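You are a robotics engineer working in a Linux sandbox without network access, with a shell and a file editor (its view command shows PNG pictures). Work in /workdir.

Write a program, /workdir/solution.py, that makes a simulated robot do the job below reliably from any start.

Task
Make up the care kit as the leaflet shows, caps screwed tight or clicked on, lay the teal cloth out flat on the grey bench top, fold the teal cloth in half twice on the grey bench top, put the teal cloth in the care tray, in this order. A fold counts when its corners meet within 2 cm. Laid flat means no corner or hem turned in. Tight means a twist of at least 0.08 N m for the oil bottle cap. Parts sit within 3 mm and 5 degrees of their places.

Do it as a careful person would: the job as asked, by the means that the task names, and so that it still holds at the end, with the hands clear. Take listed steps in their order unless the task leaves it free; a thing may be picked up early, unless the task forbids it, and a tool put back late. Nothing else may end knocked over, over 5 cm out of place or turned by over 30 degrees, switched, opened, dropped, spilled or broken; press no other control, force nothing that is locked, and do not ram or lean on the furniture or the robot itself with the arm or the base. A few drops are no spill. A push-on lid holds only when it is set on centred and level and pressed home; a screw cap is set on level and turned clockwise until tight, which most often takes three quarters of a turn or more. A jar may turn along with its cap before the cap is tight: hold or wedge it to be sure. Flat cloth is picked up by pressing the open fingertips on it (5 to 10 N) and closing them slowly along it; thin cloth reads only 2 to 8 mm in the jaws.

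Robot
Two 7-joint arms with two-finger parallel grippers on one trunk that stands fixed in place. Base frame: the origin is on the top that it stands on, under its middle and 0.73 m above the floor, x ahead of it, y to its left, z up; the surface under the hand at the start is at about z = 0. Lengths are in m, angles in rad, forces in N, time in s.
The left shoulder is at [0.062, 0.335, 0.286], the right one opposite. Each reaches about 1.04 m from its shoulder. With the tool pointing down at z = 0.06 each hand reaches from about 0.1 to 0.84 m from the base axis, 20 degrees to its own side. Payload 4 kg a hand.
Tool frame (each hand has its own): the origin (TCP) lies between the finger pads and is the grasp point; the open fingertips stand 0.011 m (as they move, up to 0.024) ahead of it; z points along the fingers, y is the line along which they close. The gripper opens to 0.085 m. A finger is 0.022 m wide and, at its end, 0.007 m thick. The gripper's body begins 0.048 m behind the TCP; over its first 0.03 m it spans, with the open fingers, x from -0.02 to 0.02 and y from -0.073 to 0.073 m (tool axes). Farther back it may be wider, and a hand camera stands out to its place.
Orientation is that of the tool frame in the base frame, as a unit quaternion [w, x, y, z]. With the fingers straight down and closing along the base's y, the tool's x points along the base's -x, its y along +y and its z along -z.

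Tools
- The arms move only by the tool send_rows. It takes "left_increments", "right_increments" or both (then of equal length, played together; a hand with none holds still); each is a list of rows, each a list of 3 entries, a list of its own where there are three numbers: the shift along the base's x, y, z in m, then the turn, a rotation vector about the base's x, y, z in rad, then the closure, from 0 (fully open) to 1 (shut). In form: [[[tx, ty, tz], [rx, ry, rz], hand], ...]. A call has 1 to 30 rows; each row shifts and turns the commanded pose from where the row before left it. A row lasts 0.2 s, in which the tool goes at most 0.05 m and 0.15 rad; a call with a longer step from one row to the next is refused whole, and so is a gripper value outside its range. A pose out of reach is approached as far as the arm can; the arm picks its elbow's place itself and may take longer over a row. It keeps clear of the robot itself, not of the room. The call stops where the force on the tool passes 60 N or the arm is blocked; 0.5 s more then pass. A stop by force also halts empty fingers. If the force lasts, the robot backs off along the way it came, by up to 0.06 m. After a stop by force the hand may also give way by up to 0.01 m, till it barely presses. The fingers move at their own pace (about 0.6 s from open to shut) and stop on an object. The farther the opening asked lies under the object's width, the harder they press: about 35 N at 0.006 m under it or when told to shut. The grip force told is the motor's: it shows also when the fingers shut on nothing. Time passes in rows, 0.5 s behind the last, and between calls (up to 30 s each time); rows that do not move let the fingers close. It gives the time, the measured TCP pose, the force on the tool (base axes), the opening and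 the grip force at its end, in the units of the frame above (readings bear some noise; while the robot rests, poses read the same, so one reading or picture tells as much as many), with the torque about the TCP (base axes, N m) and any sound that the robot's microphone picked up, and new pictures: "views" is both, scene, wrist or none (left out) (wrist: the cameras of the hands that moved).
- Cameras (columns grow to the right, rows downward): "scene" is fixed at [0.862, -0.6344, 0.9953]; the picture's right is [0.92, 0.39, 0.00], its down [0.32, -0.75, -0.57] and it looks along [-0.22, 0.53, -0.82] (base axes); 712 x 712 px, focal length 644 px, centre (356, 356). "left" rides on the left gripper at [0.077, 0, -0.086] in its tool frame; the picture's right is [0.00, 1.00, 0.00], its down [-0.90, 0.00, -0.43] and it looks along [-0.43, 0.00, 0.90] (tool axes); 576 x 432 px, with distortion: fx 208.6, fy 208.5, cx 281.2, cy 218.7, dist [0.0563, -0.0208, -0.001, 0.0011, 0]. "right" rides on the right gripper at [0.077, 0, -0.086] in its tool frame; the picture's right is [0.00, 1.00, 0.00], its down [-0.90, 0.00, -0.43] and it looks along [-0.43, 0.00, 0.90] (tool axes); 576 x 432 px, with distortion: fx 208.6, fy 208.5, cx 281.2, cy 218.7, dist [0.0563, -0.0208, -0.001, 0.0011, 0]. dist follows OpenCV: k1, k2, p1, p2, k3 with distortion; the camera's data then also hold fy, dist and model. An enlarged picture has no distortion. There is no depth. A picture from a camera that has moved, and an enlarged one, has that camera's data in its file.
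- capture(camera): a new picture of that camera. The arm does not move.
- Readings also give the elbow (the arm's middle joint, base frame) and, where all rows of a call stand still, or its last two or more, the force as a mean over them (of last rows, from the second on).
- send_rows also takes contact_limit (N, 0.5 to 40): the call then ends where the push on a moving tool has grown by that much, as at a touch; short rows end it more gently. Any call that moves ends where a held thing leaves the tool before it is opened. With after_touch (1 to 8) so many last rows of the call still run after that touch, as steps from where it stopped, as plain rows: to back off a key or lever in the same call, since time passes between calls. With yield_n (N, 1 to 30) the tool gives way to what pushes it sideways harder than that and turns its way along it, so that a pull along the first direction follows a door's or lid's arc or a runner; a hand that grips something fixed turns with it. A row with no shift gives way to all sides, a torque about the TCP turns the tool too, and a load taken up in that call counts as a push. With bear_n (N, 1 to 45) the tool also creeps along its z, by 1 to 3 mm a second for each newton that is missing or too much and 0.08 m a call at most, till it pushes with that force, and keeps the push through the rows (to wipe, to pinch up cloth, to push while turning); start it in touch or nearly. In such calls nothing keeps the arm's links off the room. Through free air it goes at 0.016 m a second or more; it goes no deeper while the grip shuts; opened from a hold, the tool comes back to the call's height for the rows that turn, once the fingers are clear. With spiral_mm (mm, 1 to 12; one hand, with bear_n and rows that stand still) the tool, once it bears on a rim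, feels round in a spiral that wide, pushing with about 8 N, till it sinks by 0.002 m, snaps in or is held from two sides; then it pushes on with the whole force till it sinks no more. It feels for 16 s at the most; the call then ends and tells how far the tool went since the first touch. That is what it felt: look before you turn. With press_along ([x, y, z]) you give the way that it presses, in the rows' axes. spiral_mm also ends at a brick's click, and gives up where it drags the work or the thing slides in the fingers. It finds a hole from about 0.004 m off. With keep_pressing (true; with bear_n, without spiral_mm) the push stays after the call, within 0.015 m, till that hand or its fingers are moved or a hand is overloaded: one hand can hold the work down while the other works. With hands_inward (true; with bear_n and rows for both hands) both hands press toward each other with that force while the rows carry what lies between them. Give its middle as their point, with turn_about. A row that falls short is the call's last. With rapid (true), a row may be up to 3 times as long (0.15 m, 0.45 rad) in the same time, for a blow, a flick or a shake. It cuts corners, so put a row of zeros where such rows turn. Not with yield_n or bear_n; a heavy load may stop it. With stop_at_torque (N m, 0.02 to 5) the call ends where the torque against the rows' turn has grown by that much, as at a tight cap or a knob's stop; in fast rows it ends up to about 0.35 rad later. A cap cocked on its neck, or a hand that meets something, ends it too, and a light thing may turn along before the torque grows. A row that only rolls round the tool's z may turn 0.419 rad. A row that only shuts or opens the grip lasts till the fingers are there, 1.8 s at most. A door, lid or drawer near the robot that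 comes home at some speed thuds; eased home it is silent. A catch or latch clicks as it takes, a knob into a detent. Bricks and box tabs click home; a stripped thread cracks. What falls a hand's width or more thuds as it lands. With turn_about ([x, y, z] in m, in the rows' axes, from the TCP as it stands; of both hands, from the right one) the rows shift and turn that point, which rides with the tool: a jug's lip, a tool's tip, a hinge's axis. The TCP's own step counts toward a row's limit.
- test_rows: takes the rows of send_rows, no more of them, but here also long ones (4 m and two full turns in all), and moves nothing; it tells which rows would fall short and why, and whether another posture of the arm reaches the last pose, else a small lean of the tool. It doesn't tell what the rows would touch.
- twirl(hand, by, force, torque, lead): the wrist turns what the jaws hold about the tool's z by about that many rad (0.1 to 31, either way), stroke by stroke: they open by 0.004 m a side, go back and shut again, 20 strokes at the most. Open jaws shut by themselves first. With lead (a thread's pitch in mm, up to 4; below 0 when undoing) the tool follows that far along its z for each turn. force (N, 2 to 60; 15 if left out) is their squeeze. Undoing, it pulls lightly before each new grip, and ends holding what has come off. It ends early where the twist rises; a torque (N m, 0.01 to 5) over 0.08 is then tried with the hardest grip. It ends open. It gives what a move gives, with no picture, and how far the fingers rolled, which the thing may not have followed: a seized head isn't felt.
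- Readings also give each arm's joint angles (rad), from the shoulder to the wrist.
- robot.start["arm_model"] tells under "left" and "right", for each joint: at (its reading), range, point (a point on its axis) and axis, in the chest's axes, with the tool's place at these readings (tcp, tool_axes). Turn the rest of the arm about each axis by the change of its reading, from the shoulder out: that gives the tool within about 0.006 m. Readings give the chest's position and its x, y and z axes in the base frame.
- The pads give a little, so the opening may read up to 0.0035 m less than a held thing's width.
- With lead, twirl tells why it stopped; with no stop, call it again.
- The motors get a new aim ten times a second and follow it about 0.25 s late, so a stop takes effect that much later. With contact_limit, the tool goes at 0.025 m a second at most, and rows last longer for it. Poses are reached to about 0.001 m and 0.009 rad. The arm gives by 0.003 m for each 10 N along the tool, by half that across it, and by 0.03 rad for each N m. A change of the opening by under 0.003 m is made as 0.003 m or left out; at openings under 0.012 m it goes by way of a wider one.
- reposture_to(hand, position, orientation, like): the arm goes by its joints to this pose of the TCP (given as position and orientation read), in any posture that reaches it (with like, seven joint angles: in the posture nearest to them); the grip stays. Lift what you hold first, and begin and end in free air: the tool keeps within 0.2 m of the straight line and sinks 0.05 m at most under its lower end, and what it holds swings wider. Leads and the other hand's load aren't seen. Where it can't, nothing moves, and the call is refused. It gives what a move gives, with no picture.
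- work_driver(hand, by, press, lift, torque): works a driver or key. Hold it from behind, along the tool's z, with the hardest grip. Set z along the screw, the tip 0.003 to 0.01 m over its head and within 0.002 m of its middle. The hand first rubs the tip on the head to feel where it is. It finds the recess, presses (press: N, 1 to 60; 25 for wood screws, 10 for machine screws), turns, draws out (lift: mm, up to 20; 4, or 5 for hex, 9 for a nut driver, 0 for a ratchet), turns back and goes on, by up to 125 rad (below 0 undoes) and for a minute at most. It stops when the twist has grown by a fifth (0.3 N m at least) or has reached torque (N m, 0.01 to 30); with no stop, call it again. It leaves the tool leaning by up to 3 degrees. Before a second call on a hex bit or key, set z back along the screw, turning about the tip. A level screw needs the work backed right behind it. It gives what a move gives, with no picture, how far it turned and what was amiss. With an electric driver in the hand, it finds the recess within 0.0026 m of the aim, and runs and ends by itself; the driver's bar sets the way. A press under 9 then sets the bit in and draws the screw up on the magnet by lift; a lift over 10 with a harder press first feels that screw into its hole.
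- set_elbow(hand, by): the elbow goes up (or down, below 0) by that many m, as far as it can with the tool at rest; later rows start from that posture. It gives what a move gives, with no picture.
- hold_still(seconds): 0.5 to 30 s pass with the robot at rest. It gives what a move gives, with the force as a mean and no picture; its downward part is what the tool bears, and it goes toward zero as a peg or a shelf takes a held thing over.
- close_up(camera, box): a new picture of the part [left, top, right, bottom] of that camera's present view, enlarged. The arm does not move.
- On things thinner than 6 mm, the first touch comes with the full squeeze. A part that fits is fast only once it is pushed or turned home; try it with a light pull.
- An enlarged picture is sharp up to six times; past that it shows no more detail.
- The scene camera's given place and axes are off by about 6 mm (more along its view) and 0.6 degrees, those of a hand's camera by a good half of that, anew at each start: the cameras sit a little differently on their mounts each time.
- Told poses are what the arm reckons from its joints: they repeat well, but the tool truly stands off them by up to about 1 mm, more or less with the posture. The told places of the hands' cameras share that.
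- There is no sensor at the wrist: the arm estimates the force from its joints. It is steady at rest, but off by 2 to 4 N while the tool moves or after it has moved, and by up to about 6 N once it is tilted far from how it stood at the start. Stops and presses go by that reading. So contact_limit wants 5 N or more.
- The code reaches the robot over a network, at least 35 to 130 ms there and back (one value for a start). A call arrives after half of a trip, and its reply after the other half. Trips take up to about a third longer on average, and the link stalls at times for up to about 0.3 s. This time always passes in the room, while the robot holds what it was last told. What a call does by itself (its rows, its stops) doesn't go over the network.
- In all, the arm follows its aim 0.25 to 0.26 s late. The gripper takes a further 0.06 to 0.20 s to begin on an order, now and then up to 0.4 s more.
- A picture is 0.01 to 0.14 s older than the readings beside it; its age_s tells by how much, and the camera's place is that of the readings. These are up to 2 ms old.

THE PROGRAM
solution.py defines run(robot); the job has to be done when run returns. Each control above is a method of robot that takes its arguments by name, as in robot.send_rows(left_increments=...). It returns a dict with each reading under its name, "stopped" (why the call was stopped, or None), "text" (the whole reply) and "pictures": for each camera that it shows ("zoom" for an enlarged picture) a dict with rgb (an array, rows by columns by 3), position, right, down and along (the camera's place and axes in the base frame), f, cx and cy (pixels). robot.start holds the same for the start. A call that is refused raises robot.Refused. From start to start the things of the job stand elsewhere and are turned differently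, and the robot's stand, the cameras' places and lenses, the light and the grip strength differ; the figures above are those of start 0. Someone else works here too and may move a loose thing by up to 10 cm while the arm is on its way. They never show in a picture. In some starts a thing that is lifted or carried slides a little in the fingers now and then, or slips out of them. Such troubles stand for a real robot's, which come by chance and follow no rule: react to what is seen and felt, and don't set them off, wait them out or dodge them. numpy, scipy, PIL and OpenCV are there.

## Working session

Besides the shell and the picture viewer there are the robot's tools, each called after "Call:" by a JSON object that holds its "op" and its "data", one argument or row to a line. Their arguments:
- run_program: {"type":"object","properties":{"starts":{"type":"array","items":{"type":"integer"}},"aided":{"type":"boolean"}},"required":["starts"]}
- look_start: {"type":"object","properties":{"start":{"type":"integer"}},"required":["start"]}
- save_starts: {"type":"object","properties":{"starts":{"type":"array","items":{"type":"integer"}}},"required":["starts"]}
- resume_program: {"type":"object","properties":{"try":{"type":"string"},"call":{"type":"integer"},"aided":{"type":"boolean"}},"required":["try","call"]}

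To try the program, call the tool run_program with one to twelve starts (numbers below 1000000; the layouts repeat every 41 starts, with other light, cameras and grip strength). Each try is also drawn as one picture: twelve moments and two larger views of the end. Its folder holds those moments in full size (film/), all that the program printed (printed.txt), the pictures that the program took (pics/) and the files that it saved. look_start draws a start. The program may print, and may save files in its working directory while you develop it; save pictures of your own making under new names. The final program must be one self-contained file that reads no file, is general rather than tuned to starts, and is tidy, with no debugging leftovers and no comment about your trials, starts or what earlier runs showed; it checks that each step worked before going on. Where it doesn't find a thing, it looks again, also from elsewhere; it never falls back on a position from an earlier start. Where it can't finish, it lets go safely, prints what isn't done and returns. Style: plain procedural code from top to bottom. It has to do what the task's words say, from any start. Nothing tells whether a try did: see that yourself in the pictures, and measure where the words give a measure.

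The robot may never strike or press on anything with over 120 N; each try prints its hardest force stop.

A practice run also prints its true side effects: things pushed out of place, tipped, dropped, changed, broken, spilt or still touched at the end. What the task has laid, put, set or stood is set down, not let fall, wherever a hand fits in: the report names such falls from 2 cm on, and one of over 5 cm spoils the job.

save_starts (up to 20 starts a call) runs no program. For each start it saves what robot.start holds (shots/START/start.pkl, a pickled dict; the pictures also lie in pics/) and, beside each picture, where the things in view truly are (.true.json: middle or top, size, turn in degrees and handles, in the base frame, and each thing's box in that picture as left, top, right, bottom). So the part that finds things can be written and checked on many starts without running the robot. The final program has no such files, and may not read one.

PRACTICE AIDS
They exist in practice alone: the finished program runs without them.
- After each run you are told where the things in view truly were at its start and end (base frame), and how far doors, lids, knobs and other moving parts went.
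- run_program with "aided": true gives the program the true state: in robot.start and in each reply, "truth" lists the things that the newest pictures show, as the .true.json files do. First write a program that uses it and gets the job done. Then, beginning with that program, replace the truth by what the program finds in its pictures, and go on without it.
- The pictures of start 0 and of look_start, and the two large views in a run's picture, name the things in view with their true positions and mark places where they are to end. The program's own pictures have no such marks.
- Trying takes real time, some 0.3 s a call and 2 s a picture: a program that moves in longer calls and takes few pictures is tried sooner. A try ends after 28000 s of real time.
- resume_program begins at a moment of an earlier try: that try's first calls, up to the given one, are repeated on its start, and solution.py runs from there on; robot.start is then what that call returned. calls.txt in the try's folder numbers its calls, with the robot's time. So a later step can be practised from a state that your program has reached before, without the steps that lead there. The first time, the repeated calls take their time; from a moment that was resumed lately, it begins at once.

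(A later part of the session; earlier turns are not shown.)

```bash
cd /workdir && for s in 123 124 127 131 137 139 141 144 145 152; do echo "== $s"; grep -E "^(FOLDED|FAN|GAPS)|^TRUTH [-0-9]+ (fold|end|flat)" runs/040_start$s/log.txt | sed -E 's/\[\[.*//; s/\(\[.*//' | cut -c1-150; done
```

```text
== 123
TRUTH -1 ends A0.24 0.24 0.058 pairs [51.0, 86.0, 110.0, 156.0, 207.0, 244.0] ((0.54 -0.124 0.001) (0.534 -0.014 0.001) (0.412 0.083 0.011) (0.575 -0.
GAPS (0.0028 0.0053) 
GAPS (0.0019 0.0019) 
GAPS (0.0019 0.0025) 
GAPS (0.0025 0.0019) 
TRUTH -1 flat A0.99 1.0 0.008 pairs [289.0, 292.0, 296.0, 297.0, 412.0, 419.0] ((0.683 0.122 0.001) (0.394 0.118 0.004) (0.392 -0.179 0.001) (0.688 -0
GAPS (0.0015 0.0015) 
TRUTH -1 fold1 A0.50 0.5 0.016 pairs [7.0, 10.0, 286.0, 288.0, 293.0, 295.0] ((0.471 0.061 0.013) (0.467 0.059 0.004) (0.473 -0.234 0.001) (0.471 -0.2
FOLDED 0.4984 [-0.0024, -0.0018, 0.0017, 0.0044] 0.0052
FAN 0.0071
FAN 0.0053
GAPS (0.0025 0.0019) 
TRUTH -1 fold2 A0.26 0.26 0.012 pairs [2.0, 3.0, 4.0, 6.0, 7.0, 8.0] ((0.474 -0.105 0.003) (0.475 -0.107 0.002) (0.472 -0.107 0.005) (0.477 -0.112 0.0
FOLDED 0.2558 [-0.0002, 0.0006, 0.0027, 0.004] 0.0039
FAN 0.0067
GAPS (0.004 0.0031) 
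TRUTH -1 end A0.25 0.26 0.031 pairs [2.0, 4.0, 5.0, 7.0, 8.0, 10.0] ((0.645 0.19 0.013) (0.654 0.192 0.008) (0.65 0.192 0.014) (0.648 0.192 0.013))
FOLDED 0.2463 [-0.0026, -0.0023, 0.0002, 0.0003] 0.0029
FAN 0.0074
== 124
GAPS (0.0061) 
TRUTH -1 ends A0.29 0.31 0.052 pairs [73.0, 172.0, 188.0, 212.0, 227.0, 237.0] ((0.554 -0.225 0.003) (0.568 -0.158 0.028) (0.635 -0.002 0.001) (0.426 
GAPS (0.0019 0.008) 
GAPS (0.0024 0.0019) 
TRUTH -1 flat A0.97 0.97 0.009 pairs [283.0, 293.0, 293.0, 294.0, 401.0, 421.0] ((0.403 -0.184 0.001) (0.403 0.099 0.009) (0.696 0.118 0.002) (0.696 -
GAPS (0.0016 0.0016) 
TRUTH -1 fold1 A0.49 0.5 0.012 pairs [8.0, 11.0, 274.0, 282.0, 283.0, 291.0] ((0.468 -0.26 0.001) (0.467 0.023 0.005) (0.467 0.031 0.006) (0.472 -0.25
FOLDED 0.4909 [-0.0076, 0.0005, -0.0045, 0.0032] 0.0057
FAN 0.0011
FAN 0.0118
GAPS (0.0099 0.0019) 
TRUTH -1 fold2 A0.25 0.26 0.018 pairs [2.0, 7.0, 9.0, 9.0, 15.0, 15.0] ((0.452 -0.119 0.003) (0.467 -0.117 0.001) (0.46 -0.116 0.001) (0.452 -0.12 0.0
FOLDED 0.2538 [-0.0042, 0.0026, 0.0026, 0.0045] 0.0076
FAN 0.0034
GAPS (0.0032 0.004) 
TRUTH -1 end A0.25 0.25 0.024 pairs [6.0, 7.0, 7.0, 8.0, 8.0, 10.0] ((0.593 0.195 0.013) (0.59 0.201 0.008) (0.587 0.195 0.008) (0.592 0.191 0.007))
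FOLDED 0.2452 [-0.0044, -0.0008, -0.0004, 0.0003] 0.0024
FAN 0.0063
== 127
TRUTH -1 ends A0.24 0.25 0.058 pairs [79.0, 92.0, 104.0, 154.0, 156.0, 235.0] ((0.498 -0.106 0.006) (0.486 -0.003 0.001) (0.355 0.081 0.009) (0.433 -0
GAPS (0.0025 0.0053) 
TRUTH -1 ends A0.24 0.25 0.041 pairs [79.0, 105.0, 135.0, 180.0, 185.0, 247.0] ((0.482 -0.219 0.001) (0.519 -0.121 0.002) (0.389 0.01 0.004) (0.514 -0
GAPS (0.0025 0.004) 
GAPS (0.0059) 
TRUTH -1 ends A0.28 0.28 0.047 pairs [39.0, 81.0, 141.0, 179.0, 218.0, 257.0] ((0.507 -0.216 0.001) (0.535 -0.14 0.001) (0.537 0.039 0.003) (0.53 0.00
GAPS (0.0019 0.0056) 
GAPS (0.0 0.0025) 
GAPS (0.0059 0.0056) 
GAPS (0.0019 0.0025) 
GAPS (0.0019 0.0019) 
TRUTH -1 flat A0.98 0.97 0.011 pairs [288.0, 290.0, 291.0, 293.0, 405.0, 416.0] ((0.689 0.105 0.004) (0.664 -0.185 0.001) (0.377 -0.17 0.011) (0.396 0
GAPS (0.0015 0.0015) 
TRUTH -1 fold1 A0.50 0.5 0.014 pairs [4.0, 19.0, 277.0, 278.0, 290.0, 290.0] ((0.462 0.051 0.001) (0.474 -0.226 0.014) (0.462 -0.239 0.006) (0.466 0.0
FOLDED 0.5013 [-0.0027, 0.0019, -0.0018, 0.0051] 0.0035
FAN 0.0008
FAN 0.015
GAPS (0.0019) 
TRUTH -1 ends A0.43 0.43 0.034 pairs [89.0, 157.0, 179.0, 200.0, 246.0, 310.0] ((0.447 -0.026 0.001) (0.519 -0.261 0.008) (0.476 -0.11 0.004) (0.616 0
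GAPS (0.0025 0.0025) 
== 131
GAPS (0.0029) 
TRUTH -1 ends A0.29 0.3 0.054 pairs [60.0, 118.0, 148.0, 150.0, 156.0, 263.0] ((0.569 -0.365 0.01) (0.563 -0.247 0.002) (0.595 -0.104 0.022) (0.505 -0
GAPS (0.0015 0.0061) 
GAPS (0.0021 0.0021) 
TRUTH -1 flat A0.99 0.98 0.008 pairs [290.0, 292.0, 293.0, 293.0, 409.0, 417.0] ((0.713 -0.273 0.003) (0.706 0.019 0.007) (0.416 0.019 0.003) (0.42 -0
GAPS (0.0011 0.0011) 
TRUTH -1 fold1 A0.50 0.5 0.014 pairs [7.0, 7.0, 286.0, 290.0, 292.0, 296.0] ((0.474 -0.272 0.005) (0.467 0.018 0.004) (0.461 0.014 0.002) (0.477 -0.27
FOLDED 0.4997 [-0.0015, -0.0011, 0.0025, 0.0036] 0.0029
FAN 0.0089
FAN 0.0084
GAPS (0.0021 0.0021) 
TRUTH -1 fold2 A0.26 0.26 0.017 pairs [4.0, 7.0, 8.0, 8.0, 9.0, 15.0] ((0.459 -0.119 0.006) (0.452 -0.106 0.002) (0.455 -0.114 0.001) (0.455 -0.112 0.
FOLDED 0.2565 [-0.001, -0.0002, 0.0027, 0.0057] 0.0033
FAN 0.0151
GAPS (0.0015) 
GAPS (0.0036 0.0025) 
GAPS (0.0025 0.0021) 
TRUTH -1 flat A0.98 0.97 0.011 pairs [284.0, 288.0, 293.0, 294.0, 408.0, 411.0] ((0.689 0.016 0.001) (0.706 -0.277 0.01) (0.413 -0.285 0.001) (0.405 0
GAPS (0.0015 0.0015) 
TRUTH -1 fold1 A0.49 0.5 0.014 pairs [11.0, 11.0, 280.0, 284.0, 290.0, 294.0] ((0.469 0.022 0.007) (0.48 -0.262 0.005) (0.478 -0.272 0.001) (0.46 0.01
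FOLDED 0.4918 [-0.0049, -0.0014, -0.0022, 0.0049] 0.0051
FAN 0.0122
FAN 0.0121
GAPS (0.0021 0.0021) 
TRUTH -1 fold2 A0.26 0.26 0.018 pairs [8.0, 11.0, 11.0, 11.0, 15.0, 15.0] ((0.47 -0.128 0.005) (0.466 -0.138 0.003) (0.467 -0.14 0.014) (0.474 -0.137 
FOLDED 0.2576 [0.0007, 0.0015, 0.0023, 0.0046] 0.0032
FAN 0.0053
GAPS (0.0021 0.0029) 
TRUTH -1 end A0.23 0.24 0.034 pairs [5.0, 9.0, 12.0, 13.0, 13.0, 14.0] ((0.515 0.091 0.009) (0.514 0.086 0.009) (0.524 0.082 0.015) (0.527 0.086 0.007
FOLDED 0.2333 [-0.0161, -0.0042, -0.0019, 0.0047] 0.0053
FAN 0.0101
== 137
GAPS (0.0048) 
TRUTH -1 ends A0.32 0.32 0.051 pairs [84.0, 102.0, 120.0, 127.0, 176.0, 195.0] ((0.548 -0.198 0.001) (0.532 -0.116 0.002) (0.577 -0.005 0.002) (0.457 
GAPS (0.0024 0.004) 
GAPS (0.002 0.0076) 
GAPS (0.002 0.0024) 
GAPS (0.002 0.002) 
GAPS (0.002 0.0024) 
GAPS (0.002 0.002) 
GAPS (0.002 0.002) 
TRUTH -1 flat A0.99 0.98 0.007 pairs [289.0, 289.0, 292.0, 296.0, 407.0, 418.0] ((0.697 -0.172 0.001) (0.701 0.117 0.001) (0.409 0.131 0.001) (0.401 -
GAPS (0.0016 0.0016) 
TRUTH -1 fold1 A0.50 0.5 0.014 pairs [13.0, 17.0, 277.0, 282.0, 283.0, 288.0] ((0.471 -0.217 0.013) (0.478 0.06 0.008) (0.464 0.066 0.001) (0.467 -0.2
FOLDED 0.4964 [-0.0023, -0.0009, -0.0062, 0.0046] 0.0033
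FAN 0.0168
GAPS (0.002) 
TRUTH -1 ends A0.41 0.41 0.026 pairs [94.0, 124.0, 142.0, 209.0, 259.0, 349.0] ((0.496 -0.25 0.001) (0.523 0.008 0.007) (0.562 0.093 0.001) (0.54 -0.1
GAPS (0.002 0.0032) 
== 139
TRUTH -1 ends A0.19 0.2 0.05 pairs [47.0, 102.0, 107.0, 157.0, 172.0, 238.0] ((0.515 -0.08 0.003) (0.513 0.022 0.001) (0.36 0.101 0.001) (0.486 0.016 
GAPS (0.0024 0.0032) 
GAPS (0.002 0.0024) 
TRUTH -1 flat A0.99 0.98 0.006 pairs [289.0, 294.0, 295.0, 295.0, 407.0, 422.0] ((0.678 -0.199 0.001) (0.385 -0.175 0.001) (0.401 0.12 0.001) (0.689 0
GAPS (0.0016 0.0016) 
TRUTH -1 fold1 A0.50 0.5 0.015 pairs [11.0, 16.0, 287.0, 288.0, 295.0, 295.0] ((0.472 -0.217 0.014) (0.477 -0.225 0.001) (0.449 0.069 0.001) (0.46 0.0
FOLDED 0.5017 [-0.0036, 0.0009, 0.0028, 0.0044] 0.0053
FAN 0.01
FAN 0.0156
GAPS (0.0016) 
TRUTH -1 ends A0.39 0.4 0.037 pairs [72.0, 94.0, 148.0, 194.0, 272.0, 338.0] ((0.495 -0.281 0.017) (0.595 -0.029 0.001) (0.589 0.043 0.001) (0.524 -0.
GAPS (0.0024 0.0028) 
GAPS (0.0 0.0024) 
GAPS (0.0016 0.0024) 
GAPS (0.0024) 
TRUTH -1 ends A0.29 0.3 0.036 pairs [15.0, 129.0, 143.0, 251.0, 257.0, 344.0] ((0.555 -0.268 0.001) (0.478 -0.165 0.001) (0.569 0.075 0.014) (0.468 -0
GAPS (0.0108 0.0024) 
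GAPS (0.002 0.002) 
TRUTH -1 flat A0.97 0.96 0.012 pairs [282.0, 288.0, 289.0, 294.0, 394.0, 421.0] ((0.418 -0.185 0.008) (0.706 -0.174 0.003) (0.708 0.12 0.001) (0.42 0.
GAPS (0.0016 0.0016) 
TRUTH -1 fold1 A0.49 0.49 0.017 pairs [5.0, 13.0, 286.0, 286.0, 289.0, 290.0] ((0.458 -0.245 0.008) (0.47 -0.249 0.006) (0.471 0.041 0.012) (0.475 0.0
FOLDED 0.4921 [-0.0065, -0.0025, 0.0019, 0.0091] 0.0073
FAN 0.001
FAN 0.0117
GAPS (0.0028 0.002) 
TRUTH -1 fold2 A0.27 0.27 0.022 pairs [5.0, 5.0, 7.0, 17.0, 21.0, 24.0] ((0.486 -0.118 0.008) (0.475 -0.1 0.009) (0.479 -0.102 0.007) (0.476 -0.096 0.
FOLDED 0.2675 [-0.0061, 0.0047, 0.0081, 0.0179] 0.0116
== 141
TRUTH -1 ends A0.22 0.23 0.055 pairs [70.0, 100.0, 103.0, 119.0, 145.0, 217.0] ((0.53 -0.12 0.004) (0.524 -0.017 0.001) (0.397 0.052 0.001) (0.462 -0.
GAPS (0.002 0.0039) 
GAPS (0.002 0.002) 
GAPS (0.002 0.002) 
TRUTH -1 flat A0.99 0.99 0.013 pairs [288.0, 290.0, 293.0, 295.0, 409.0, 416.0] ((0.396 -0.181 0.001) (0.689 -0.172 0.001) (0.685 0.118 0.01) (0.397 0
GAPS (0.0016 0.0016) 
TRUTH -1 fold1 A0.50 0.51 0.013 pairs [8.0, 13.0, 284.0, 286.0, 294.0, 296.0] ((0.473 -0.239 0.001) (0.478 -0.229 0.008) (0.472 0.057 0.002) (0.464 0.
FOLDED 0.5015 [-0.0023, -0.0004, 0.0034, 0.0035] 0.0023
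FAN 0.0099
FAN 0.0129
GAPS (0.002 0.002) 
TRUTH -1 fold2 A0.26 0.27 0.025 pairs [6.0, 6.0, 8.0, 8.0, 9.0, 10.0] ((0.47 -0.097 0.006) (0.473 -0.094 0.002) (0.465 -0.092 0.001) (0.47 -0.101 0.00
FOLDED 0.2579 [0.0008, 0.0012, 0.0034, 0.0042] 0.0036
FAN 0.0097
GAPS (0.0086 0.0031) 
TRUTH -1 end A0.23 0.25 0.038 pairs [3.0, 9.0, 9.0, 11.0, 17.0, 19.0] ((0.676 0.222 0.012) (0.664 0.211 0.008) (0.664 0.208 0.007) (0.671 0.216 0.007)
FOLDED 0.2316 [-0.0221, -0.0024, -0.0008, 0.0046] 0.0068
GAPS (0.002) 
TRUTH -1 ends A0.38 0.39 0.03 pairs [58.0, 115.0, 147.0, 166.0, 186.0, 300.0] ((0.569 0.079 0.001) (0.514 -0.099 0.005) (0.466 -0.203 0.005) (0.563 -0
GAPS (0.0023 0.002) 
GAPS (0.0027 0.0016) 
== 144
TRUTH -1 ends A0.18 0.19 0.064 pairs [44.0, 96.0, 103.0, 143.0, 153.0, 234.0] ((0.629 -0.047 0.001) (0.585 0.038 0.001) (0.471 0.125 0.001) (0.588 0.0
GAPS (0.002 0.0035) 
GAPS (0.002 0.0023) 
GAPS (0.002 0.002) 
GAPS (0.0023 0.002) 
GAPS (0.0016 0.002) 
GAPS (0.002 0.002) 
GAPS (0.002 0.002) 
TRUTH -1 flat A0.98 0.99 0.008 pairs [290.0, 290.0, 291.0, 296.0, 406.0, 419.0] ((0.692 -0.179 0.004) (0.682 0.112 0.007) (0.392 0.114 0.001) (0.396 -
GAPS (0.0016 0.0012) 
TRUTH -1 fold1 A0.50 0.52 0.013 pairs [7.0, 11.0, 281.0, 283.0, 292.0, 294.0] ((0.477 -0.228 0.005) (0.471 0.055 0.002) (0.468 0.066 0.001) (0.471 -0.
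FOLDED 0.4992 [-0.0028, 0.0002, 0.0009, 0.0029] 0.0048
FAN 0.0093
FAN 0.0077
GAPS (0.0031 0.002) 
TRUTH -1 fold2 A0.25 0.26 0.027 pairs [10.0, 10.0, 10.0, 17.0, 18.0, 22.0] ((0.462 -0.097 0.007) (0.478 -0.1 0.002) (0.468 -0.102 0.001) (0.462 -0.098
FOLDED 0.2458 [-0.0119, -0.0022, 0.0035, 0.0065] 0.0057
FAN 0.0342
GAPS (0.0016) 
GAPS (0.002 0.0023) 
== 145
TRUTH -1 ends A0.17 0.19 0.064 pairs [51.0, 99.0, 102.0, 153.0, 179.0, 241.0] ((0.537 -0.096 0.001) (0.504 -0.003 0.001) (0.382 0.089 0.001) (0.527 -0
GAPS (0.0079 0.005) 
TRUTH -1 ends A0.24 0.25 0.036 pairs [27.0, 66.0, 185.0, 205.0, 210.0, 228.0] ((0.674 -0.199 0.011) (0.658 -0.18 0.001) (0.597 0.016 0.005) (0.55 -0.0
GAPS (0.0025 0.0061) 
GAPS (0.0022 0.0083) 
GAPS (0.0025 0.0022) 
GAPS (0.0022 0.0029) 
GAPS (0.0022 0.0025) 
GAPS (0.0025 0.0043) 
GAPS (0.0022 0.0022) 
GAPS (0.0014 0.0022) 
TRUTH -1 flat A0.98 0.97 0.014 pairs [282.0, 289.0, 293.0, 296.0, 403.0, 417.0] ((0.396 -0.175 0.003) (0.685 -0.164 0.014) (0.682 0.129 0.001) (0.4 0.
GAPS (0.0014 0.0011) 
TRUTH -1 fold1 A0.50 0.51 0.014 pairs [5.0, 9.0, 290.0, 293.0, 294.0, 297.0] ((0.468 -0.229 0.003) (0.476 -0.225 0.003) (0.472 0.068 0.006) (0.469 0.0
FOLDED 0.4993 [-0.0028, -0.0013, 0.0009, 0.0051] 0.0048
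FAN 0.0054
FAN 0.01
GAPS (0.0 0.0022) 
GAPS (0.0014 0.0022) 
TRUTH -1 fold2 A0.26 0.26 0.022 pairs [5.0, 6.0, 7.0, 10.0, 10.0, 14.0] ((0.49 -0.136 0.006) (0.491 -0.141 0.002) (0.489 -0.127 0.001) (0.492 -0.131 0
FOLDED 0.2585 [-0.0008, 0.0045, 0.0046, 0.0054] 0.0122
== 152
GAPS (0.0048) 
TRUTH -1 ends A0.26 0.27 0.036 pairs [26.0, 111.0, 118.0, 137.0, 225.0, 243.0] ((0.558 -0.251 0.003) (0.518 -0.148 0.001) (0.518 -0.03 0.001) (0.518 -
GAPS (0.0029 0.004) 
GAPS (0.0024 0.002) 
GAPS (0.002 0.002) 
TRUTH -1 flat A0.98 0.97 0.007 pairs [287.0, 289.0, 291.0, 292.0, 408.0, 412.0] ((0.392 0.075 0.001) (0.383 -0.216 0.001) (0.67 -0.224 0.001) (0.681 0
GAPS (0.0015 0.0015) 
TRUTH -1 fold1 A0.50 0.51 0.012 pairs [10.0, 11.0, 279.0, 286.0, 290.0, 297.0] ((0.463 0.0 0.001) (0.47 -0.29 0.003) (0.467 -0.279 0.003) (0.47 0.007 
FOLDED 0.5033 [-0.0028, -0.0011, 0.0037, 0.0062] 0.0045
FAN 0.0106
FAN 0.0121
GAPS (0.002 0.002) 
TRUTH -1 fold2 A0.25 0.25 0.027 pairs [9.0, 15.0, 25.0, 28.0, 30.0, 31.0] ((0.469 -0.153 0.001) (0.468 -0.144 0.027) (0.483 -0.147 0.027) (0.463 -0.14
FOLDED 0.2464 [-0.0063, -0.0038, 0.0015, 0.0044] 0.0034
FAN 0.0177
GAPS (0.0015) 
GAPS (0.002 0.0033) 
GAPS (0.002 0.0024) 
GAPS (0.0024 0.002) 
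TRUTH -1 flat A1.00 0.98 0.012 pairs [290.0, 292.0, 294.0, 294.0, 411.0, 416.0] ((0.695 -0.207 0.005) (0.403 -0.208 0.001) (0.399 0.086 0.006) (0.689 
GAPS (0.0015 0.0015) 
TRUTH -1 fold1 A0.50 0.5 0.012 pairs [4.0, 5.0, 286.0, 289.0, 290.0, 293.0] ((0.474 -0.29 0.002) (0.472 -0.293 0.001) (0.458 0.0 0.001) (0.46 -0.004 0
FOLDED 0.499 [-0.0031, 0.0004, -0.0004, 0.0058] 0.0039
FAN 0.005
FAN 0.004
GAPS (0.0 0.002) 
GAPS (0.0024 0.002) 
TRUTH -1 fold2 A0.25 0.25 0.015 pairs [4.0, 9.0, 10.0, 18.0, 21.0, 23.0] ((0.471 -0.167 0.008) (0.483 -0.155 0.014) (0.474 -0.172 0.001) (0.478 -0.171
FOLDED 0.2545 [-0.0018, -0.0015, 0.0039, 0.0054] 0.002
FAN 0.0133
GAPS (0.0084 0.0033) 
TRUTH -1 end A0.23 0.25 0.033 pairs [4.0, 14.0, 16.0, 19.0, 25.0, 28.0] ((0.641 0.169 0.022) (0.627 0.18 0.029) (0.637 0.165 0.007) (0.637 0.169 0.009
FOLDED 0.2348 [-0.0103, -0.0041, -0.0031, 0.0004] 0.0043
FAN 0.0294
```

```bash
cd /workdir && cat src/c_cloth.py
```

```text
# ---------------------------------------------------------------- seeing the cloth

CLOTH = 0.293
EDGE = 0.739
BOTH_SIDES = dict(left=(0.065, 0.122), right=(0.065, -0.122))
RIGHT_REST = vec(0.42, -0.45, 0.28), down(-np.pi)


def free_middle():
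    """The middle of the bench between the leaflet, the front edge and the tray."""
    c, R = S["tray"]
    return vec(0.548, min(-0.03, (c + np.vstack(TRAY_PIECES) @ R.T)[:, 1].min() - 0.19), 0)


def outline(v, centre, z):
    """The cloth's outline, counterclockwise with a point every millimetre."""
    mask, _ = plan_view(v, centre, 0.45, z, image=tinted(v, "cloth"))
    mask = cv2.morphologyEx((mask > 0.5).astype(np.uint8), cv2.MORPH_CLOSE, np.ones((5, 5), np.uint8))
    contours, _ = cv2.findContours(mask, cv2.RETR_EXTERNAL, cv2.CHAIN_APPROX_NONE)
    if not contours or max(map(cv2.contourArea, contours)) < 3000:
        return None
    P = (max(contours, key=cv2.contourArea)[:, 0, ::-1] + 0.5) * 0.001 - 0.45 + centre[:2]
    P = ndimage.gaussian_filter1d(P if spread(P) > 0 else P[::-1], 1.2, axis=0, mode="wrap")
    way = np.r_[0, np.cumsum(np.linalg.norm(np.roll(P, -1, 0) - P, axis=1))]
    steps = np.arange(0, way[-1], 0.001)
    S["dbg"] = v
    return np.column_stack([np.interp(steps, way[:-1], P[:, 0]), np.interp(steps, way[:-1], P[:, 1]), 0 * steps])


def spread(P):
    """The share of the open cloth's area that an outline encloses."""
    return float(np.sum(P[:, 0] * np.roll(P[:, 1], -1) - P[:, 1] * np.roll(P[:, 0], -1))) / 2 / CLOTH ** 2


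def part_hands():
    """Takes each hand to its own side, one at a time; by the joints where the straight way is barred."""
    for h in HANDS:
        high = at(S[h]["p"], max(S[h]["p"][2], 0.2))
        go(h, high, leaned(h, high, S[h]["R"]))
    for h in ("right", "left", "right"):
        if not done(go(h, vec(0.45, 0.45 * SIDE_OF[h], 0.33), down(-np.pi))):
            by_joints(h)


def look_at_cloth(centre=None, z=0.003):
    """The outline from above; looks again from elsewhere while the cloth is not wholly in view."""
    centre = free_middle() if centre is None else centre
    for shift in (0.25, -0.15, 0.4, 0):
        R = down(-np.pi, -0.11)
        p = hand_for_eye(vec(min(centre[0] + 0.025, 0.59), centre[1], 0.43), R)
        legs = ({h: (at(S[h]["p"], max(S[h]["p"][2], 0.2)),) for h in HANDS},
                {"left": (p, leaned("left", p, R, span=0.7), OPEN), "right": (*RIGHT_REST, OPEN)})
        if not done(move(*legs)):
            part_hands()
            move(legs[1])
        v = snap("left", centre, 0.29, 0.0)
        P = outline(v, centre, z)
        if P is not None and in_picture(v, project(v, P), 6).all():
            S["lies_at"] = P.mean(0)
            S["dbgP"] = P
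            return P
        centre = free_middle() + shift * EY if P is None else P.mean(0)
    raise Failed("the cloth was not found")


def turning(P, reach):
    before, after = P - np.roll(P, reach, 0), np.roll(P, -reach, 0) - P
    return np.arctan2(np.cross(before, after)[:, 2], (before * after).sum(1))


def vertices(P):
    turn = turning(P, 10) + turning(P, 22)
    return np.flatnonzero((turn == ndimage.maximum_filter1d(turn, 31, mode="wrap")) & (turn > 1.1))


def inward(P, i):
    return unit(unit(P[i - 40] - P[i]) + unit(P[(i + 40) % len(P)] - P[i]))


def four_sides(P):
    """Fits four straight sides to an outline. Gives their corners, counterclockwise, and how far it strays from them."""
    u = heading(np.radians(cv2.minAreaRect((P[:, :2] * 1000).astype(np.float32))[2]))
    w = np.cross(EZ, u)
    ends = [int(np.argmax(P @ d)) for d in (u + w, w - u, -u - w, u - w)]
    normals, offsets = [], []
    for i, j in zip(ends, ends[1:] + ends[:1]):
        side = P[(i + np.arange((j - i) % len(P) + 2)) % len(P), :2]
        dx, dy, x, y = cv2.fitLine((1000 * side).astype(np.float32), cv2.DIST_L1, 0, 0.01, 0.01)[:, 0]
        normal = vec(dy, -dx) * np.sign(vec(dx, dy) @ (side[-1] - side[0]))
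        normals.append(normal)
        offsets.append(normal @ vec(x, y) / 1000)
    normals, offsets = np.array(normals), np.array(offsets)
    K = np.array([at(np.linalg.lstsq(normals[[k - 1, k]], offsets[[k - 1, k]], rcond=None)[0], 0) for k in range(4)])
    return K, float(abs((P[:, :2] @ normals.T - offsets).max(1)).max())


def sides_of(K):
    return np.linalg.norm(np.roll(K, -1, 0) - K, axis=1)


def lies_flat(P, slack):
    """Whether the outline has the open cloth's sides and corners, but for so much."""
    K, stray = four_sides(P)
    cut = np.linalg.norm(P[:, None] - K, axis=2).min(0)
    trace("FLAT", slack, spread(P), sides_of(K), cut, stray)
    return sides_of(K).min() > CLOTH - 0.004 - slack and cut.max() < 0.75 * slack and stray < 0.005 + 0.5 * slack


def hems(P, trailing):
    """Scored pairs of the outline's vertices, the likeliest ends of a hem first: sharp, square, a hem apart and trailing."""
    found, corners = [], vertices(P)
    sharp, skew = np.minimum(turning(P, 8), 1.4), abs(turning(P, 20) - 1.5)
    behind = ((P @ trailing).max() - P @ trailing) / np.ptp(P @ trailing)
    for i, j in itertools.permutations(corners, 2):
        arc = (i + np.arange((j - i) % len(P) + 1)) % len(P)
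        if 0.13 < norm(P[j] - P[i]) < CLOTH + 0.015 and len(arc) < 420:
            bulge = np.ptp(P[arc] @ np.cross(EZ, unit(P[j] - P[i])))
            passed = sum(max(0, sharp[k] - 0.8) for k in corners if k in arc[1:-1])
            score = 1.9 * sharp[[i, j]].min() - 0.8 * skew[[i, j]].sum() - 1.4 * behind[[i, j]].min() - 17 * bulge
            found.append((score - 0.01 * abs(len(arc) - 1000 * CLOTH) - 0.4 * passed, i, j))
    return [hem for hem in sorted(found, reverse=True) if hem[0] > -1.5]


def well_on(P, p, step, closing, bite):
    """Steps on from p till both fingertips stand on the cloth; gives that place and the line to close along."""
    contour = (1000 * P[:, :2]).astype(np.float32)

    def depth(q):
        fingers = [1000 * (q + side * closing * (bite / 2 + 0.0035))[:2] for side in (-1, 1)]
        return min(7, *(cv2.pointPolygonTest(contour, tuple(finger), True) for finger in fingers))
    return max((p + t * step for t in np.arange(0, 0.055, 0.001)), key=depth), closing


# ---------------------------------------------------------------- handling the cloth

def tips(h):
    return S[h]["p"] + reach_of_tips(S[h]["gap"]) * S[h]["R"][:, 2]


def holds(h):
    return 0.0006 < S[h]["gap"] < 0.02


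def yaw_range(h, p):
    """The yaws that the last wrist joint allows at p, with some room."""
    middle = bearing(p - shoulder(h)) - np.pi * SIDE_OF[h]
    return middle - 2.72, middle + 2.72


def tips_at(h, p, yaw, gap=0.0, lean=0 * EZ, level=True):
    """The pose with the fingertips at p, leaned as asked and as the reach needs; level keeps the fingers at one height."""
    R = rot(lean) @ down(np.clip(yaw, *yaw_range(h, p)))
    R = leaned(h, p + 0.02 * EZ, R, R[:, 1] if level else None, 0.675)
    return p + EZ * 0.011 * abs(R[2, 0]) - reach_of_tips(gap) * R[:, 2], R, gap


def easy_yaw(h, p, closing, turn=0.0, later=None, outward=0 * EZ):
    """Of the two yaws that close the fingers along a line, the one that suits the wrist now and after a turn."""
    def cost(yaw):
        over = [abs(a - np.clip(a, *yaw_range(h, q))) for a, q in ((yaw, p), (yaw + turn, p if later is None else later))]
        return 2 * over[0] + over[1] + heading(yaw) @ outward
    return min(bearing(closing) + np.pi * np.arange(-3.5, 4), key=cost)


def making_way(h, out, yaw, splay=0.0):
    """A lean round the closing line that splays a hand from its fellow, and takes the nearer one out of the other arm's way."""
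    across = heading(yaw + np.pi / 2)
    return across * ((np.cross(EZ, out) * splay - 0.3 * SIDE_OF[h] * EX * min(out[0], 0) ** 2) @ across)


def fits(poses):
    """Whether hands in these poses are over the bench, in reach and clear of the things and of each other."""
    points = [p + 0.005 * EZ + hand_points(gap) @ R.T for p, R, gap in poses.values()]
    if len(points) == 2 and np.linalg.norm(points[0][:, None] - points[1], axis=2).min() < 0.02:
        return False
    if max(hand[:12, 0].max() for hand in points) > EDGE:
        return False
    return room(np.vstack(points), ["bench"]) > 0.006 and all(arm_span(h, p, R) < 0.695 for h, (p, R, _) in poses.items())


def arms_apart(poses):
    """How far, seen from above, either wrist keeps from the other arm."""
    wrists = {h: p - 0.31 * R[:, 2] for h, (p, R, _) in poses.items()}
    return min(np.linalg.norm((np.linspace(shoulder(h), wrists[h], 40) - wrists[other])[:, :2], axis=1).min()
               for h, other in (HANDS, HANDS[::-1]))


def lean_of(poses):
    return max(np.arccos(-R[2, 2]) for _, R, _ in poses.values())


def handy(poses):
    """Whether both hands can work the cloth in these poses: about upright, and with their arms apart."""
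    return lean_of(poses) < 0.45 and arms_apart(poses) > 0.095 and fits(poses)


def way_onto(poses):
    """Legs that turn the hands while they are high and well apart, and then set them down."""
    return [{h: (p + vec(0, 0.08 * SIDE_OF[h], 0.17), R, gap) for h, (p, R, gap) in poses.items()},
            {h: (p + 0.07 * EZ, R, gap) for h, (p, R, gap) in poses.items()}, poses]


def raise_elbow():
    """Keeps the left upper arm above the leaflet."""
    note(S["robot"].set_elbow(hand="left", by=0.15))


def lift_off(hands):
    move({h: (S[h]["p"] + 0.08 * EZ,) for h in hands}, {h: (S[h]["p"] + vec(0, 0.05 * SIDE_OF[h], 0.19),) for h in hands})


def unpinch(slides, gap):
    """Opens the fingers while they press and slide, so that they smooth the pleats out, and lifts off."""
    move({**{h: () for h in slides}, "rows": 2},
         {**{h: (S[h]["p"] + shift, None, gap) for h, shift in slides.items()}, "rows": round(gap / 0.008), "ease": True},
         {"rows": 1}, bear_n=5)
    lift_off(slides)


def pinch(poses, slides, force=7):
    """Presses the open fingers on the cloth, shuts them slowly as the hands slide, and lets go unless each then holds."""
    if not done(move(*way_onto(poses))):
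        return False
    bite = max(gap for _, _, gap in poses.values())
    steps = [{h: (p + slides[h] * (1 - gap / bite), None, gap) for h, (p, _, _) in poses.items()}
             for gap in (*np.linspace(bite, 0.015, round(bite / 0.006 - 1.5)), 0)]
    move({"rows": 3}, *steps, {"rows": 2}, bear_n=force)
    pressed = {h: (S[h]["p"] + 0.002 * EZ,) for h in poses}
    move({h: (S[h]["p"] + 0.014 * EZ,) for h in poses}, {"rows": 1})
    trace("GAPS", [S[h]["gap"] for h in poses], [S[h]["force"] for h in poses], bite, force)
    if all(map(holds, poses)):
        return True
    move(pressed)
    unpinch({h: -shift for h, shift in slides.items()}, bite)
    return False


def laying(way, end, run_up):
    """A way to lay the hanging cloth down, and the pinches' path for it as points and speeds."""
    steps = ((0.262 + run_up, 0.288, 0.12), (0.232 + run_up / 2, 0.233, 0.24), (0.045 + run_up / 7, 0.042, 0.18),
             (-0.002, 0.026, 0.14), (0, 0, 0.05))
    return way, [(end - back * way + z * EZ, speed) for back, z, speed in steps]


def scraping(y):
    """As laying, but the trailing hem is drawn over the bench's front edge, which turns its curled corners out."""
    steps = ((-0.089, 0.29, 0.15), (0.026, 0.29, 0.12), (0.026, 0.205, 0.12), (-0.119, 0.186, 0.2), (-0.184, 0.123, 0.2),
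             (-0.219, 0.045, 0.2), (-0.326, 0.03, 0.14), (-0.324, 0.004, 0.05))
    return -EX, [(vec(EDGE + x, y, z), speed) for x, z, speed in steps]


def grip_pose(stroke, h, p, turn=0.0, gap=0.0, level=True):
    yaw = stroke["yaws"][h] + turn
    return tips_at(h, p, yaw, gap, making_way(h, SIDE_OF[h] * heading(stroke["line"] + turn), yaw, stroke["splay"]), level)


def abreast(stroke, middle, share=1.0, speed=0.18):
    """A leg that brings the two pinches either side of middle, with a share of the stroke's turn made."""
    turn, level = share * stroke["turn"], share == 0 or middle[2] < 0.04
    half = heading(stroke["line"] + turn) * stroke["span"] / 2
    return {"speed": speed, **{h: grip_pose(stroke, h, middle + side * half, turn, 0.0, level) for h, side in SIDE_OF.items()}}


def plan_stroke(holds_on, goals, bite):
    """Plans to pinch the cloth with both hands and lay it down elsewhere, the pinched edge leading.

    holds_on: choices of two grips, each a point and the line to close along, and of the side that is to lead.
    goals: choices of the way to lay it, with the path. The hands slide so that the inner fingers stay put as they shut.
    """
    strokes = []
    for (grips, outer), order, (way, path) in itertools.product(holds_on, (1, -1), goals):
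        ends, closings = zip(*grips[::order])
        line, span = np.pi / 2 + wrap(bearing(ends[0] - ends[1]) - np.pi / 2), norm(ends[0] - ends[1])
        outer = heading(line + np.pi / 2) * np.sign(outer @ heading(line + np.pi / 2))
        turn = wrap(bearing(way) - bearing(outer))
        if max(abs(line - np.pi / 2), abs(line + turn - np.pi / 2)) > 2.05:
            continue
        stroke = dict(line=line, turn=turn, way=way, path=path, bite=bite, splay=0.09 * (span < 0.17), closings={}, yaws={}, poses={})
        for h, p, closing in zip(HANDS, ends, closings):
            out = SIDE_OF[h] * heading(line)
            later = path[-1][0] + rot(EZ * turn) @ out * span / 2
            stroke["closings"][h] = -closing if closing @ out < -0.3 else closing
            stroke["yaws"][h] = easy_yaw(h, p, closing, turn, later, out * (4 if stroke["splay"] else 0.1))
            stroke["poses"][h] = grip_pose(stroke, h, p + 0.003 * EZ, gap=bite)
        gathered = sum(abs(closing @ heading(line)) for closing in closings) * bite / 2
        share = min(1, max(span - 0.156, 0.002) / (gathered + 1e-6))
        stroke["slides"] = {h: -share * closing * bite / 2 for h, closing in stroke["closings"].items()}
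        stroke.update(start=(sum(ends) + sum(stroke["slides"].values())) / 2, gathered=gathered,
                      span=max(span - gathered, min(span, 0.157)) - 0.004)
        if handy(stroke["poses"]):
            lean, apart = lean_of(stroke["poses"]), arms_apart(stroke["poses"])
            strokes.append((abs(turn) + 3 * lean + 0.5 * abs(line + turn - np.pi / 2) + 20 * max(0, 0.15 - apart), stroke))
    for _, stroke in sorted(strokes, key=lambda s: s[0]):
        marks = [abreast(stroke, at(p, max(p[2], 0.055))) for p, _ in (stroke["path"][1], stroke["path"][-1])]
        if reachable(*way_onto(stroke["poses"]), abreast(stroke, at(stroke["start"], 0.15), 0), *marks):
            trace("STROKE", _, np.degrees([stroke["line"], stroke["turn"], *stroke["yaws"].values()]).round(), stroke["span"], stroke["way"], len(stroke["path"]))
            return stroke
    return None


def pull_taut(stroke, limit):
    """Draws the hands slowly apart, up to a span or till the cloth is taut, and leaves it just so."""
    for _ in range(4):
        span = norm(tips("left") - tips("right"))
        if span > limit - 0.004 or not all(map(holds, HANDS)):
            break
        before = S["right"]["force"][1] - S["left"]["force"][1]
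        rows = int((limit - span) / 0.004) + 1
        move({**{h: (S[h]["p"] + side * EY * (limit - span) / 2,) for h, side in SIDE_OF.items()}, "rows": rows}, contact_limit=3.5)
        if S["right"]["force"][1] - S["left"]["force"][1] > max(before + 2, 3):
            span = norm(tips("left") - tips("right")) - 0.008
            break
    trace("SPAN", stroke["span"], limit, span, S["left"]["force"], S["right"]["force"])
    stroke["span"] = span


def put_down(stroke):
    """Ends a stroke that went wrong, where it began or where it was to end, with both hands empty."""
    trace("PUTDOWN")
    raise_elbow()
    middle = (tips("left") + tips("right")) / 2
    if middle[2] < 0.17 and norm((middle - stroke["start"])[:2]) < 0.015:
        legs = [abreast(stroke, at(stroke["start"], z), 0) for z in (middle[2], 0.012)]
    else:
        legs = [abreast(stroke, stroke["path"][-1][0] + 0.012 * EZ)]
    any(done(move(*legs)) for _ in range(3))
    move({h: (None, None, stroke["bite"]) for h in HANDS})
    lift_off(HANDS)


def lift_and_lay(stroke, limit):
    """Lifts what is pinched, widens it up to a limit and lays it along the stroke's path; tells whether that went through."""
    start, (first, speed), (end, _) = stroke["start"], stroke["path"][0], stroke["path"][-1]
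    midway = at(end + 0.55 * (first - end), first[2])
    legs = [abreast(stroke, at(start, z), 0, 0.15) for z in (0.03, min(midway[2], 0.15))]
    legs += [abreast(stroke, at(start + t * (midway - start), midway[2]), t) for t in (0.33, 0.67, 1)]
    if done(move(*legs)) and all(map(holds, HANDS)):
        if limit > stroke["span"]:
            pull_taut(stroke, limit)
        if done(move(abreast(stroke, first, 1, speed), {"rows": 3})) and all(map(holds, HANDS)):
            trace("stage", "hang", at(first, first[2] / 2), first[2] / 2 + 0.1)
            if done(move(*[abreast(stroke, p, 1, speed) for p, speed in stroke["path"][1:]])):
                S["trailing"] = -stroke["way"]
                trace("stage", "laid", end - 0.08 * stroke["way"], 0.2)
                return True
    put_down(stroke)
    return False


# ---------------------------------------------------------------- opening the cloth

def brush_out(P):
    """Brushes each corner that is turned in outward, with shut fingers just above the cloth; gives the outline then."""
    K = four_sides(P)[0]
    cuts = np.linalg.norm(P[:, None] - K, axis=2).min(0)
    for corner, cut in zip(K[cuts > 0.01], cuts[cuts > 0.01]):
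        out = unit(corner - K.mean(0))
        for h in HANDS:
            yaw = easy_yaw(h, corner, out)
            first, last = ({h: tips_at(h, corner + way * out + 0.0035 * EZ, yaw)} for way in (-2 * cut - 0.022, 0.004))
            if all(fits(poses) and lean_of(poses) < 0.3 for poses in (first, last)):
                trace("BRUSH", h, corner, cut)
                go(*(("left", vec(0.45, 0.4, 0.33)) if h == "right" else ("right", RIGHT_REST[0])))
                move(*way_onto(first), {**last, "speed": 0.05})
                lift_off([h])
                break
    if cuts.max() > 0.01:
        P = look_at_cloth()
        show(P, [], "brushed")
    return P


def smooth_out(P):
    """Strokes two corners at a time flat and draws them apart, as long as a side or a diagonal is short."""
    tried = []
    for _ in range(7):
        if P[:, 0].min() < 0.368 and slide(corners_from(P, EX)[1], free_middle() + EX * CLOTH / 2, BOTH_SIDES, 0.0):
            P = look_at_cloth()
            show(P, [], "centred")
        K = four_sides(P)[0]
        C, ins = P[np.linalg.norm(P[:, None] - K, axis=2).argmin(0)], np.array([unit(K.mean(0) - corner) for corner in K])
        if not lies_flat(P, 0.036) or np.linalg.norm(C - K, axis=1).max() > 0.012:
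            break
        pulls = [(CLOTH - norm(C[k] - C[k - 1]), k, k - 1) for k in range(4)]
        pulls += [((norm(K[k + 1] - K[k - 1]) - norm(K[k] - K[k + 2])) / 2, k, k + 2) for k in (0, 1)]
        for short, i, j in sorted(pulls, reverse=True):
            mark = np.r_[K[i] + K[j], abs(K[i] - K[j]), 0.3 * np.sign(np.prod((K[i] - K[j])[:2])) * (j - i == 2)]
            if short < 0.006:
                return P
            if sum(norm(mark - other) < 0.1 for other in tried) > (short > 0.012):
                continue
            tried.append(mark)
            legs, outs = stroking(C[[i, j]], ins[[i, j]])
            trace("SMOOTH", short, i, j, bool(legs))
            if legs and done(move(*legs)):
                pull = min(short, 0.03) / 2 + 0.003 * (j - i != 2)
                move({"rows": 3}, {**{h: (S[h]["p"] + out * pull,) for h, out in outs.items()}, "speed": 0.025}, bear_n=5)
                lift_off(HANDS)
                P = look_at_cloth()
                show(P, [], "smoothed")
                break
        else:
            break
    return P


def stroking(corners, ins):
    """Legs that stroke shut fingers out to two corners, just above the cloth, and for each hand the way out from the other."""
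    leftward = vec(-0.3 * np.sign(corners[:, 1].sum()), 1, 0)
    for order in sorted(([0, 1], [1, 0]), key=lambda order: -corners[order[0]] @ leftward):
        outs = {h: side * unit(np.subtract(*corners[order])) for h, side in SIDE_OF.items()}
        yaws = {h: easy_yaw(h, p, outs[h]) for h, p in zip(HANDS, corners[order])}
        first, last = ({h: tips_at(h, p + 0.004 * EZ, yaws[h], 0.0, making_way(h, outs[h], yaws[h]))
                        for h, p in zip(HANDS, (corners + inset * ins)[order])} for inset in (0.036, 0.014))
        legs = [*way_onto(first), {**last, "speed": 0.05}]
        if outs["left"][1] > -0.45 and handy(last) and reachable(*legs):
            return legs, outs
    return None, None


def by_one_hand(grips, bite, force):
    """Hangs the cloth from the first of these grips that suits a hand and draws it out on the free bench; tells whether it held."""
    options = [{h: tips_at(h, at(p, 0.006 + 0.008 * in_compartment(p)), easy_yaw(h, p, closing), bite)}
               for (p, closing), h in itertools.product(grips, HANDS[::-1])]
    poses = next(filter(fits, sorted(options, key=lambda poses: lean_of(poses) > 0.3)), None)
    if not poses:
        return False
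    (h, (p, _, _)), = poses.items()
    show(S["dbgP"], [p], "one")
    if h == "right":
        go("left", vec(0.4, 0.55, 0.33))
    if not pinch(poses, {h: 0 * EZ}, force):
        return False
    middle, yaw = free_middle() - 0.02 * EX, yaw_of(S[h]["R"])
    later = easy_yaw(h, p, S[h]["R"][:, 1], outward=-9 * heading(yaw))
    first, last = (-0.2, 0.12) if h == "left" else (0.17, -0.13 if S[h]["gap"] > 0.003 else -0.21)
    move(*[{h: tips_at(h, q, later, level=False), "speed": 0.18}
           for q in (at(p, 0.3), middle + vec(0, first, 0.38), middle + vec(0, last, 0.015))])
    go(h, gap=0.04)
    lift_off([h])
    S["trailing"] = -SIDE_OF[h] * EY
    return True


def by_a_point(P, attempt):
    """Grips for one hand on the points that stick out farthest."""
    points = sorted(vertices(P), key=lambda k: -norm(P[k] - P.mean(0)) + 0.3 * P[k, 1] + 0.03 * np.sin(attempt * k))
    return [well_on(P, P[k], inward(P, k), inward(P, k), 0.052) for k in (*points, *range(0, len(P), 50))]


def peel():
    """Draws a folded cloth open by its top layer, which a narrow pinch inside the loose corner takes alone."""
    P = look_at_cloth(S["lies_at"])
    K, stray = four_sides(P)
    if spread(P) < 0.6 and stray < 0.025:
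        k = np.argmax(K @ S["loose"])
        sides = unit(K[k - 1] - K[k]), unit(K[k - 3] - K[k])
        grips = [(K[k] + inset * sum(sides), side) for inset in (0.037, 0.05, 0.07) for side in sides]
        trace("PEEL", K[k])
        any(by_one_hand(grips, bite, force) for bite, force in ((0.036, 5), (0.042, 6), (0.05, 7)))


def by_the_ends(P, bite):
    """Grips on the far ends of a heap. One keeps well beside the corner there, so that the two flaps hang unequal."""
    few = np.arange(0, len(P), 4)
    far = np.linalg.norm(P[few, None] - P[few], axis=2)
    i, j = sorted(few[list(np.unravel_index(np.argmax(far), far.shape))], key=lambda k: P[k] @ S["trailing"])
    tip = np.argmax(turning(P, 8) * (np.linalg.norm(P - P[j], axis=1) < 0.08))
    beside = np.argmax(np.linalg.norm(P - P[i], axis=1) * (np.linalg.norm(P - P[tip], axis=1) > 0.07))
    head = well_on(P, P[i], inward(P, i), -inward(P, i), bite)
    goals = [laying(way, free_middle() + 0.098 * way + vec(0, -0.04, 0.004), 0.046) for way in (EX, -EX)]
    for k in (beside, j) if turning(P, 8)[tip] > 0.95 else (j,):
        along = unit(P[(k + 20) % len(P)] - P[k - 20])
        into = np.cross(EZ, along)
        for closing in (along, -into) if turning(P, 20)[k] < 0.8 else (-into, along):
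            grips = [head, well_on(P, P[k] + 0.015 * into, into, closing, bite)]
            yield [(grips, side * np.cross(P[k] - P[i], EZ)) for side in (1, -1)], goals


def by_a_hem(P, bite, skip):
    """Grips on the ends of the likeliest hems, best closing along the hem and laid over the bench's edge."""
    middle, found, options = free_middle(), hems(P, S["trailing"])[:4], []
    goals = (scraping(middle[1]), 0), (laying(EX, middle + vec(0.133, 0, 0.004), 0.056), 0.4 if spread(P) > 0.7 else 0.1)
    for rank, (score, i, j) in enumerate(found):
        u = unit(P[j] - P[i])
        w = np.cross(EZ, u)
        ends = [((well_on(P, P[k] + 0.015 * w, d, -d, bite), 0), (well_on(P, P[k] + 0.015 * d, w, -w, bite), 0.25))
                for k, d in ((i, u), (j, -u))]
        for choice in itertools.product(*ends, goals):
            (a, b, goal), costs = zip(*choice)
            options.append((sum(costs) - score + 9 * (rank < skip % len(found)), [([a, b], -w)], [goal]))
    return [option[1:] for option in sorted(options, key=lambda option: option[0])]


def open_cloth(patience):
    """Lifts and lays the cloth by its likeliest hem till it lies flat; gives its outline then.

    patience: how often it may lie nearly flat before a wrinkle is let pass.
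    """
    heaped, best, stale, misses = True, 0.0, 0, 0
    for attempt in range(40):
        P = look_at_cloth()
        if lies_flat(P, 0.036):
            show(P, [], "near")
            P = smooth_out(brush_out(P))
            if lies_flat(P, 0.009 + 0.0015 * max(0, -patience)):
                return P
            patience -= 1
        area = spread(P)
        if not misses:
            best, stale = (area, 0) if area > best + 0.06 else (best, stale + 1)
        heaped = heaped and area < 0.45 or area < 0.25
        bite = 0.052 if heaped else 0.04 + 0.006 * min(misses, 2)
        choices = by_the_ends(P, bite) if heaped else by_a_hem(P, bite, misses // 2)
        strokes = (plan_stroke(*choice, bite) for choice in choices)
        stuck = stale > (1 + 2 * (best > 0.7) if area < 0.68 else 5) or misses > 3
        stroke = None if stuck else next(filter(None, strokes), None)
        if not stroke:
            by_one_hand(by_a_point(P, attempt), 0.052, 7)
            heaped, best, stale, misses = True, 0.0, 0, 0
            continue
        show(P, [p for p, _, _ in stroke["poses"].values()], "ends" if heaped else "hem" if stroke["way"][0] > 0 else "scr")
        if not pinch(stroke["poses"], stroke["slides"]):
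            misses += 1
            continue
        limit = CLOTH - 0.03 - 1.75 * stroke["gathered"] if area > 0.7 else 0.3
        stroke["span"] = max(min(0.155, stroke["span"]), min(stroke["span"], limit))
        if lift_and_lay(stroke, limit):
            unpinch({h: rot(EZ * stroke["turn"]) @ d * (bite / 2 + 0.006) for h, d in stroke["closings"].items()}, bite)
        heaped, misses = False, 0
    raise Failed("the cloth would not lie flat")
```

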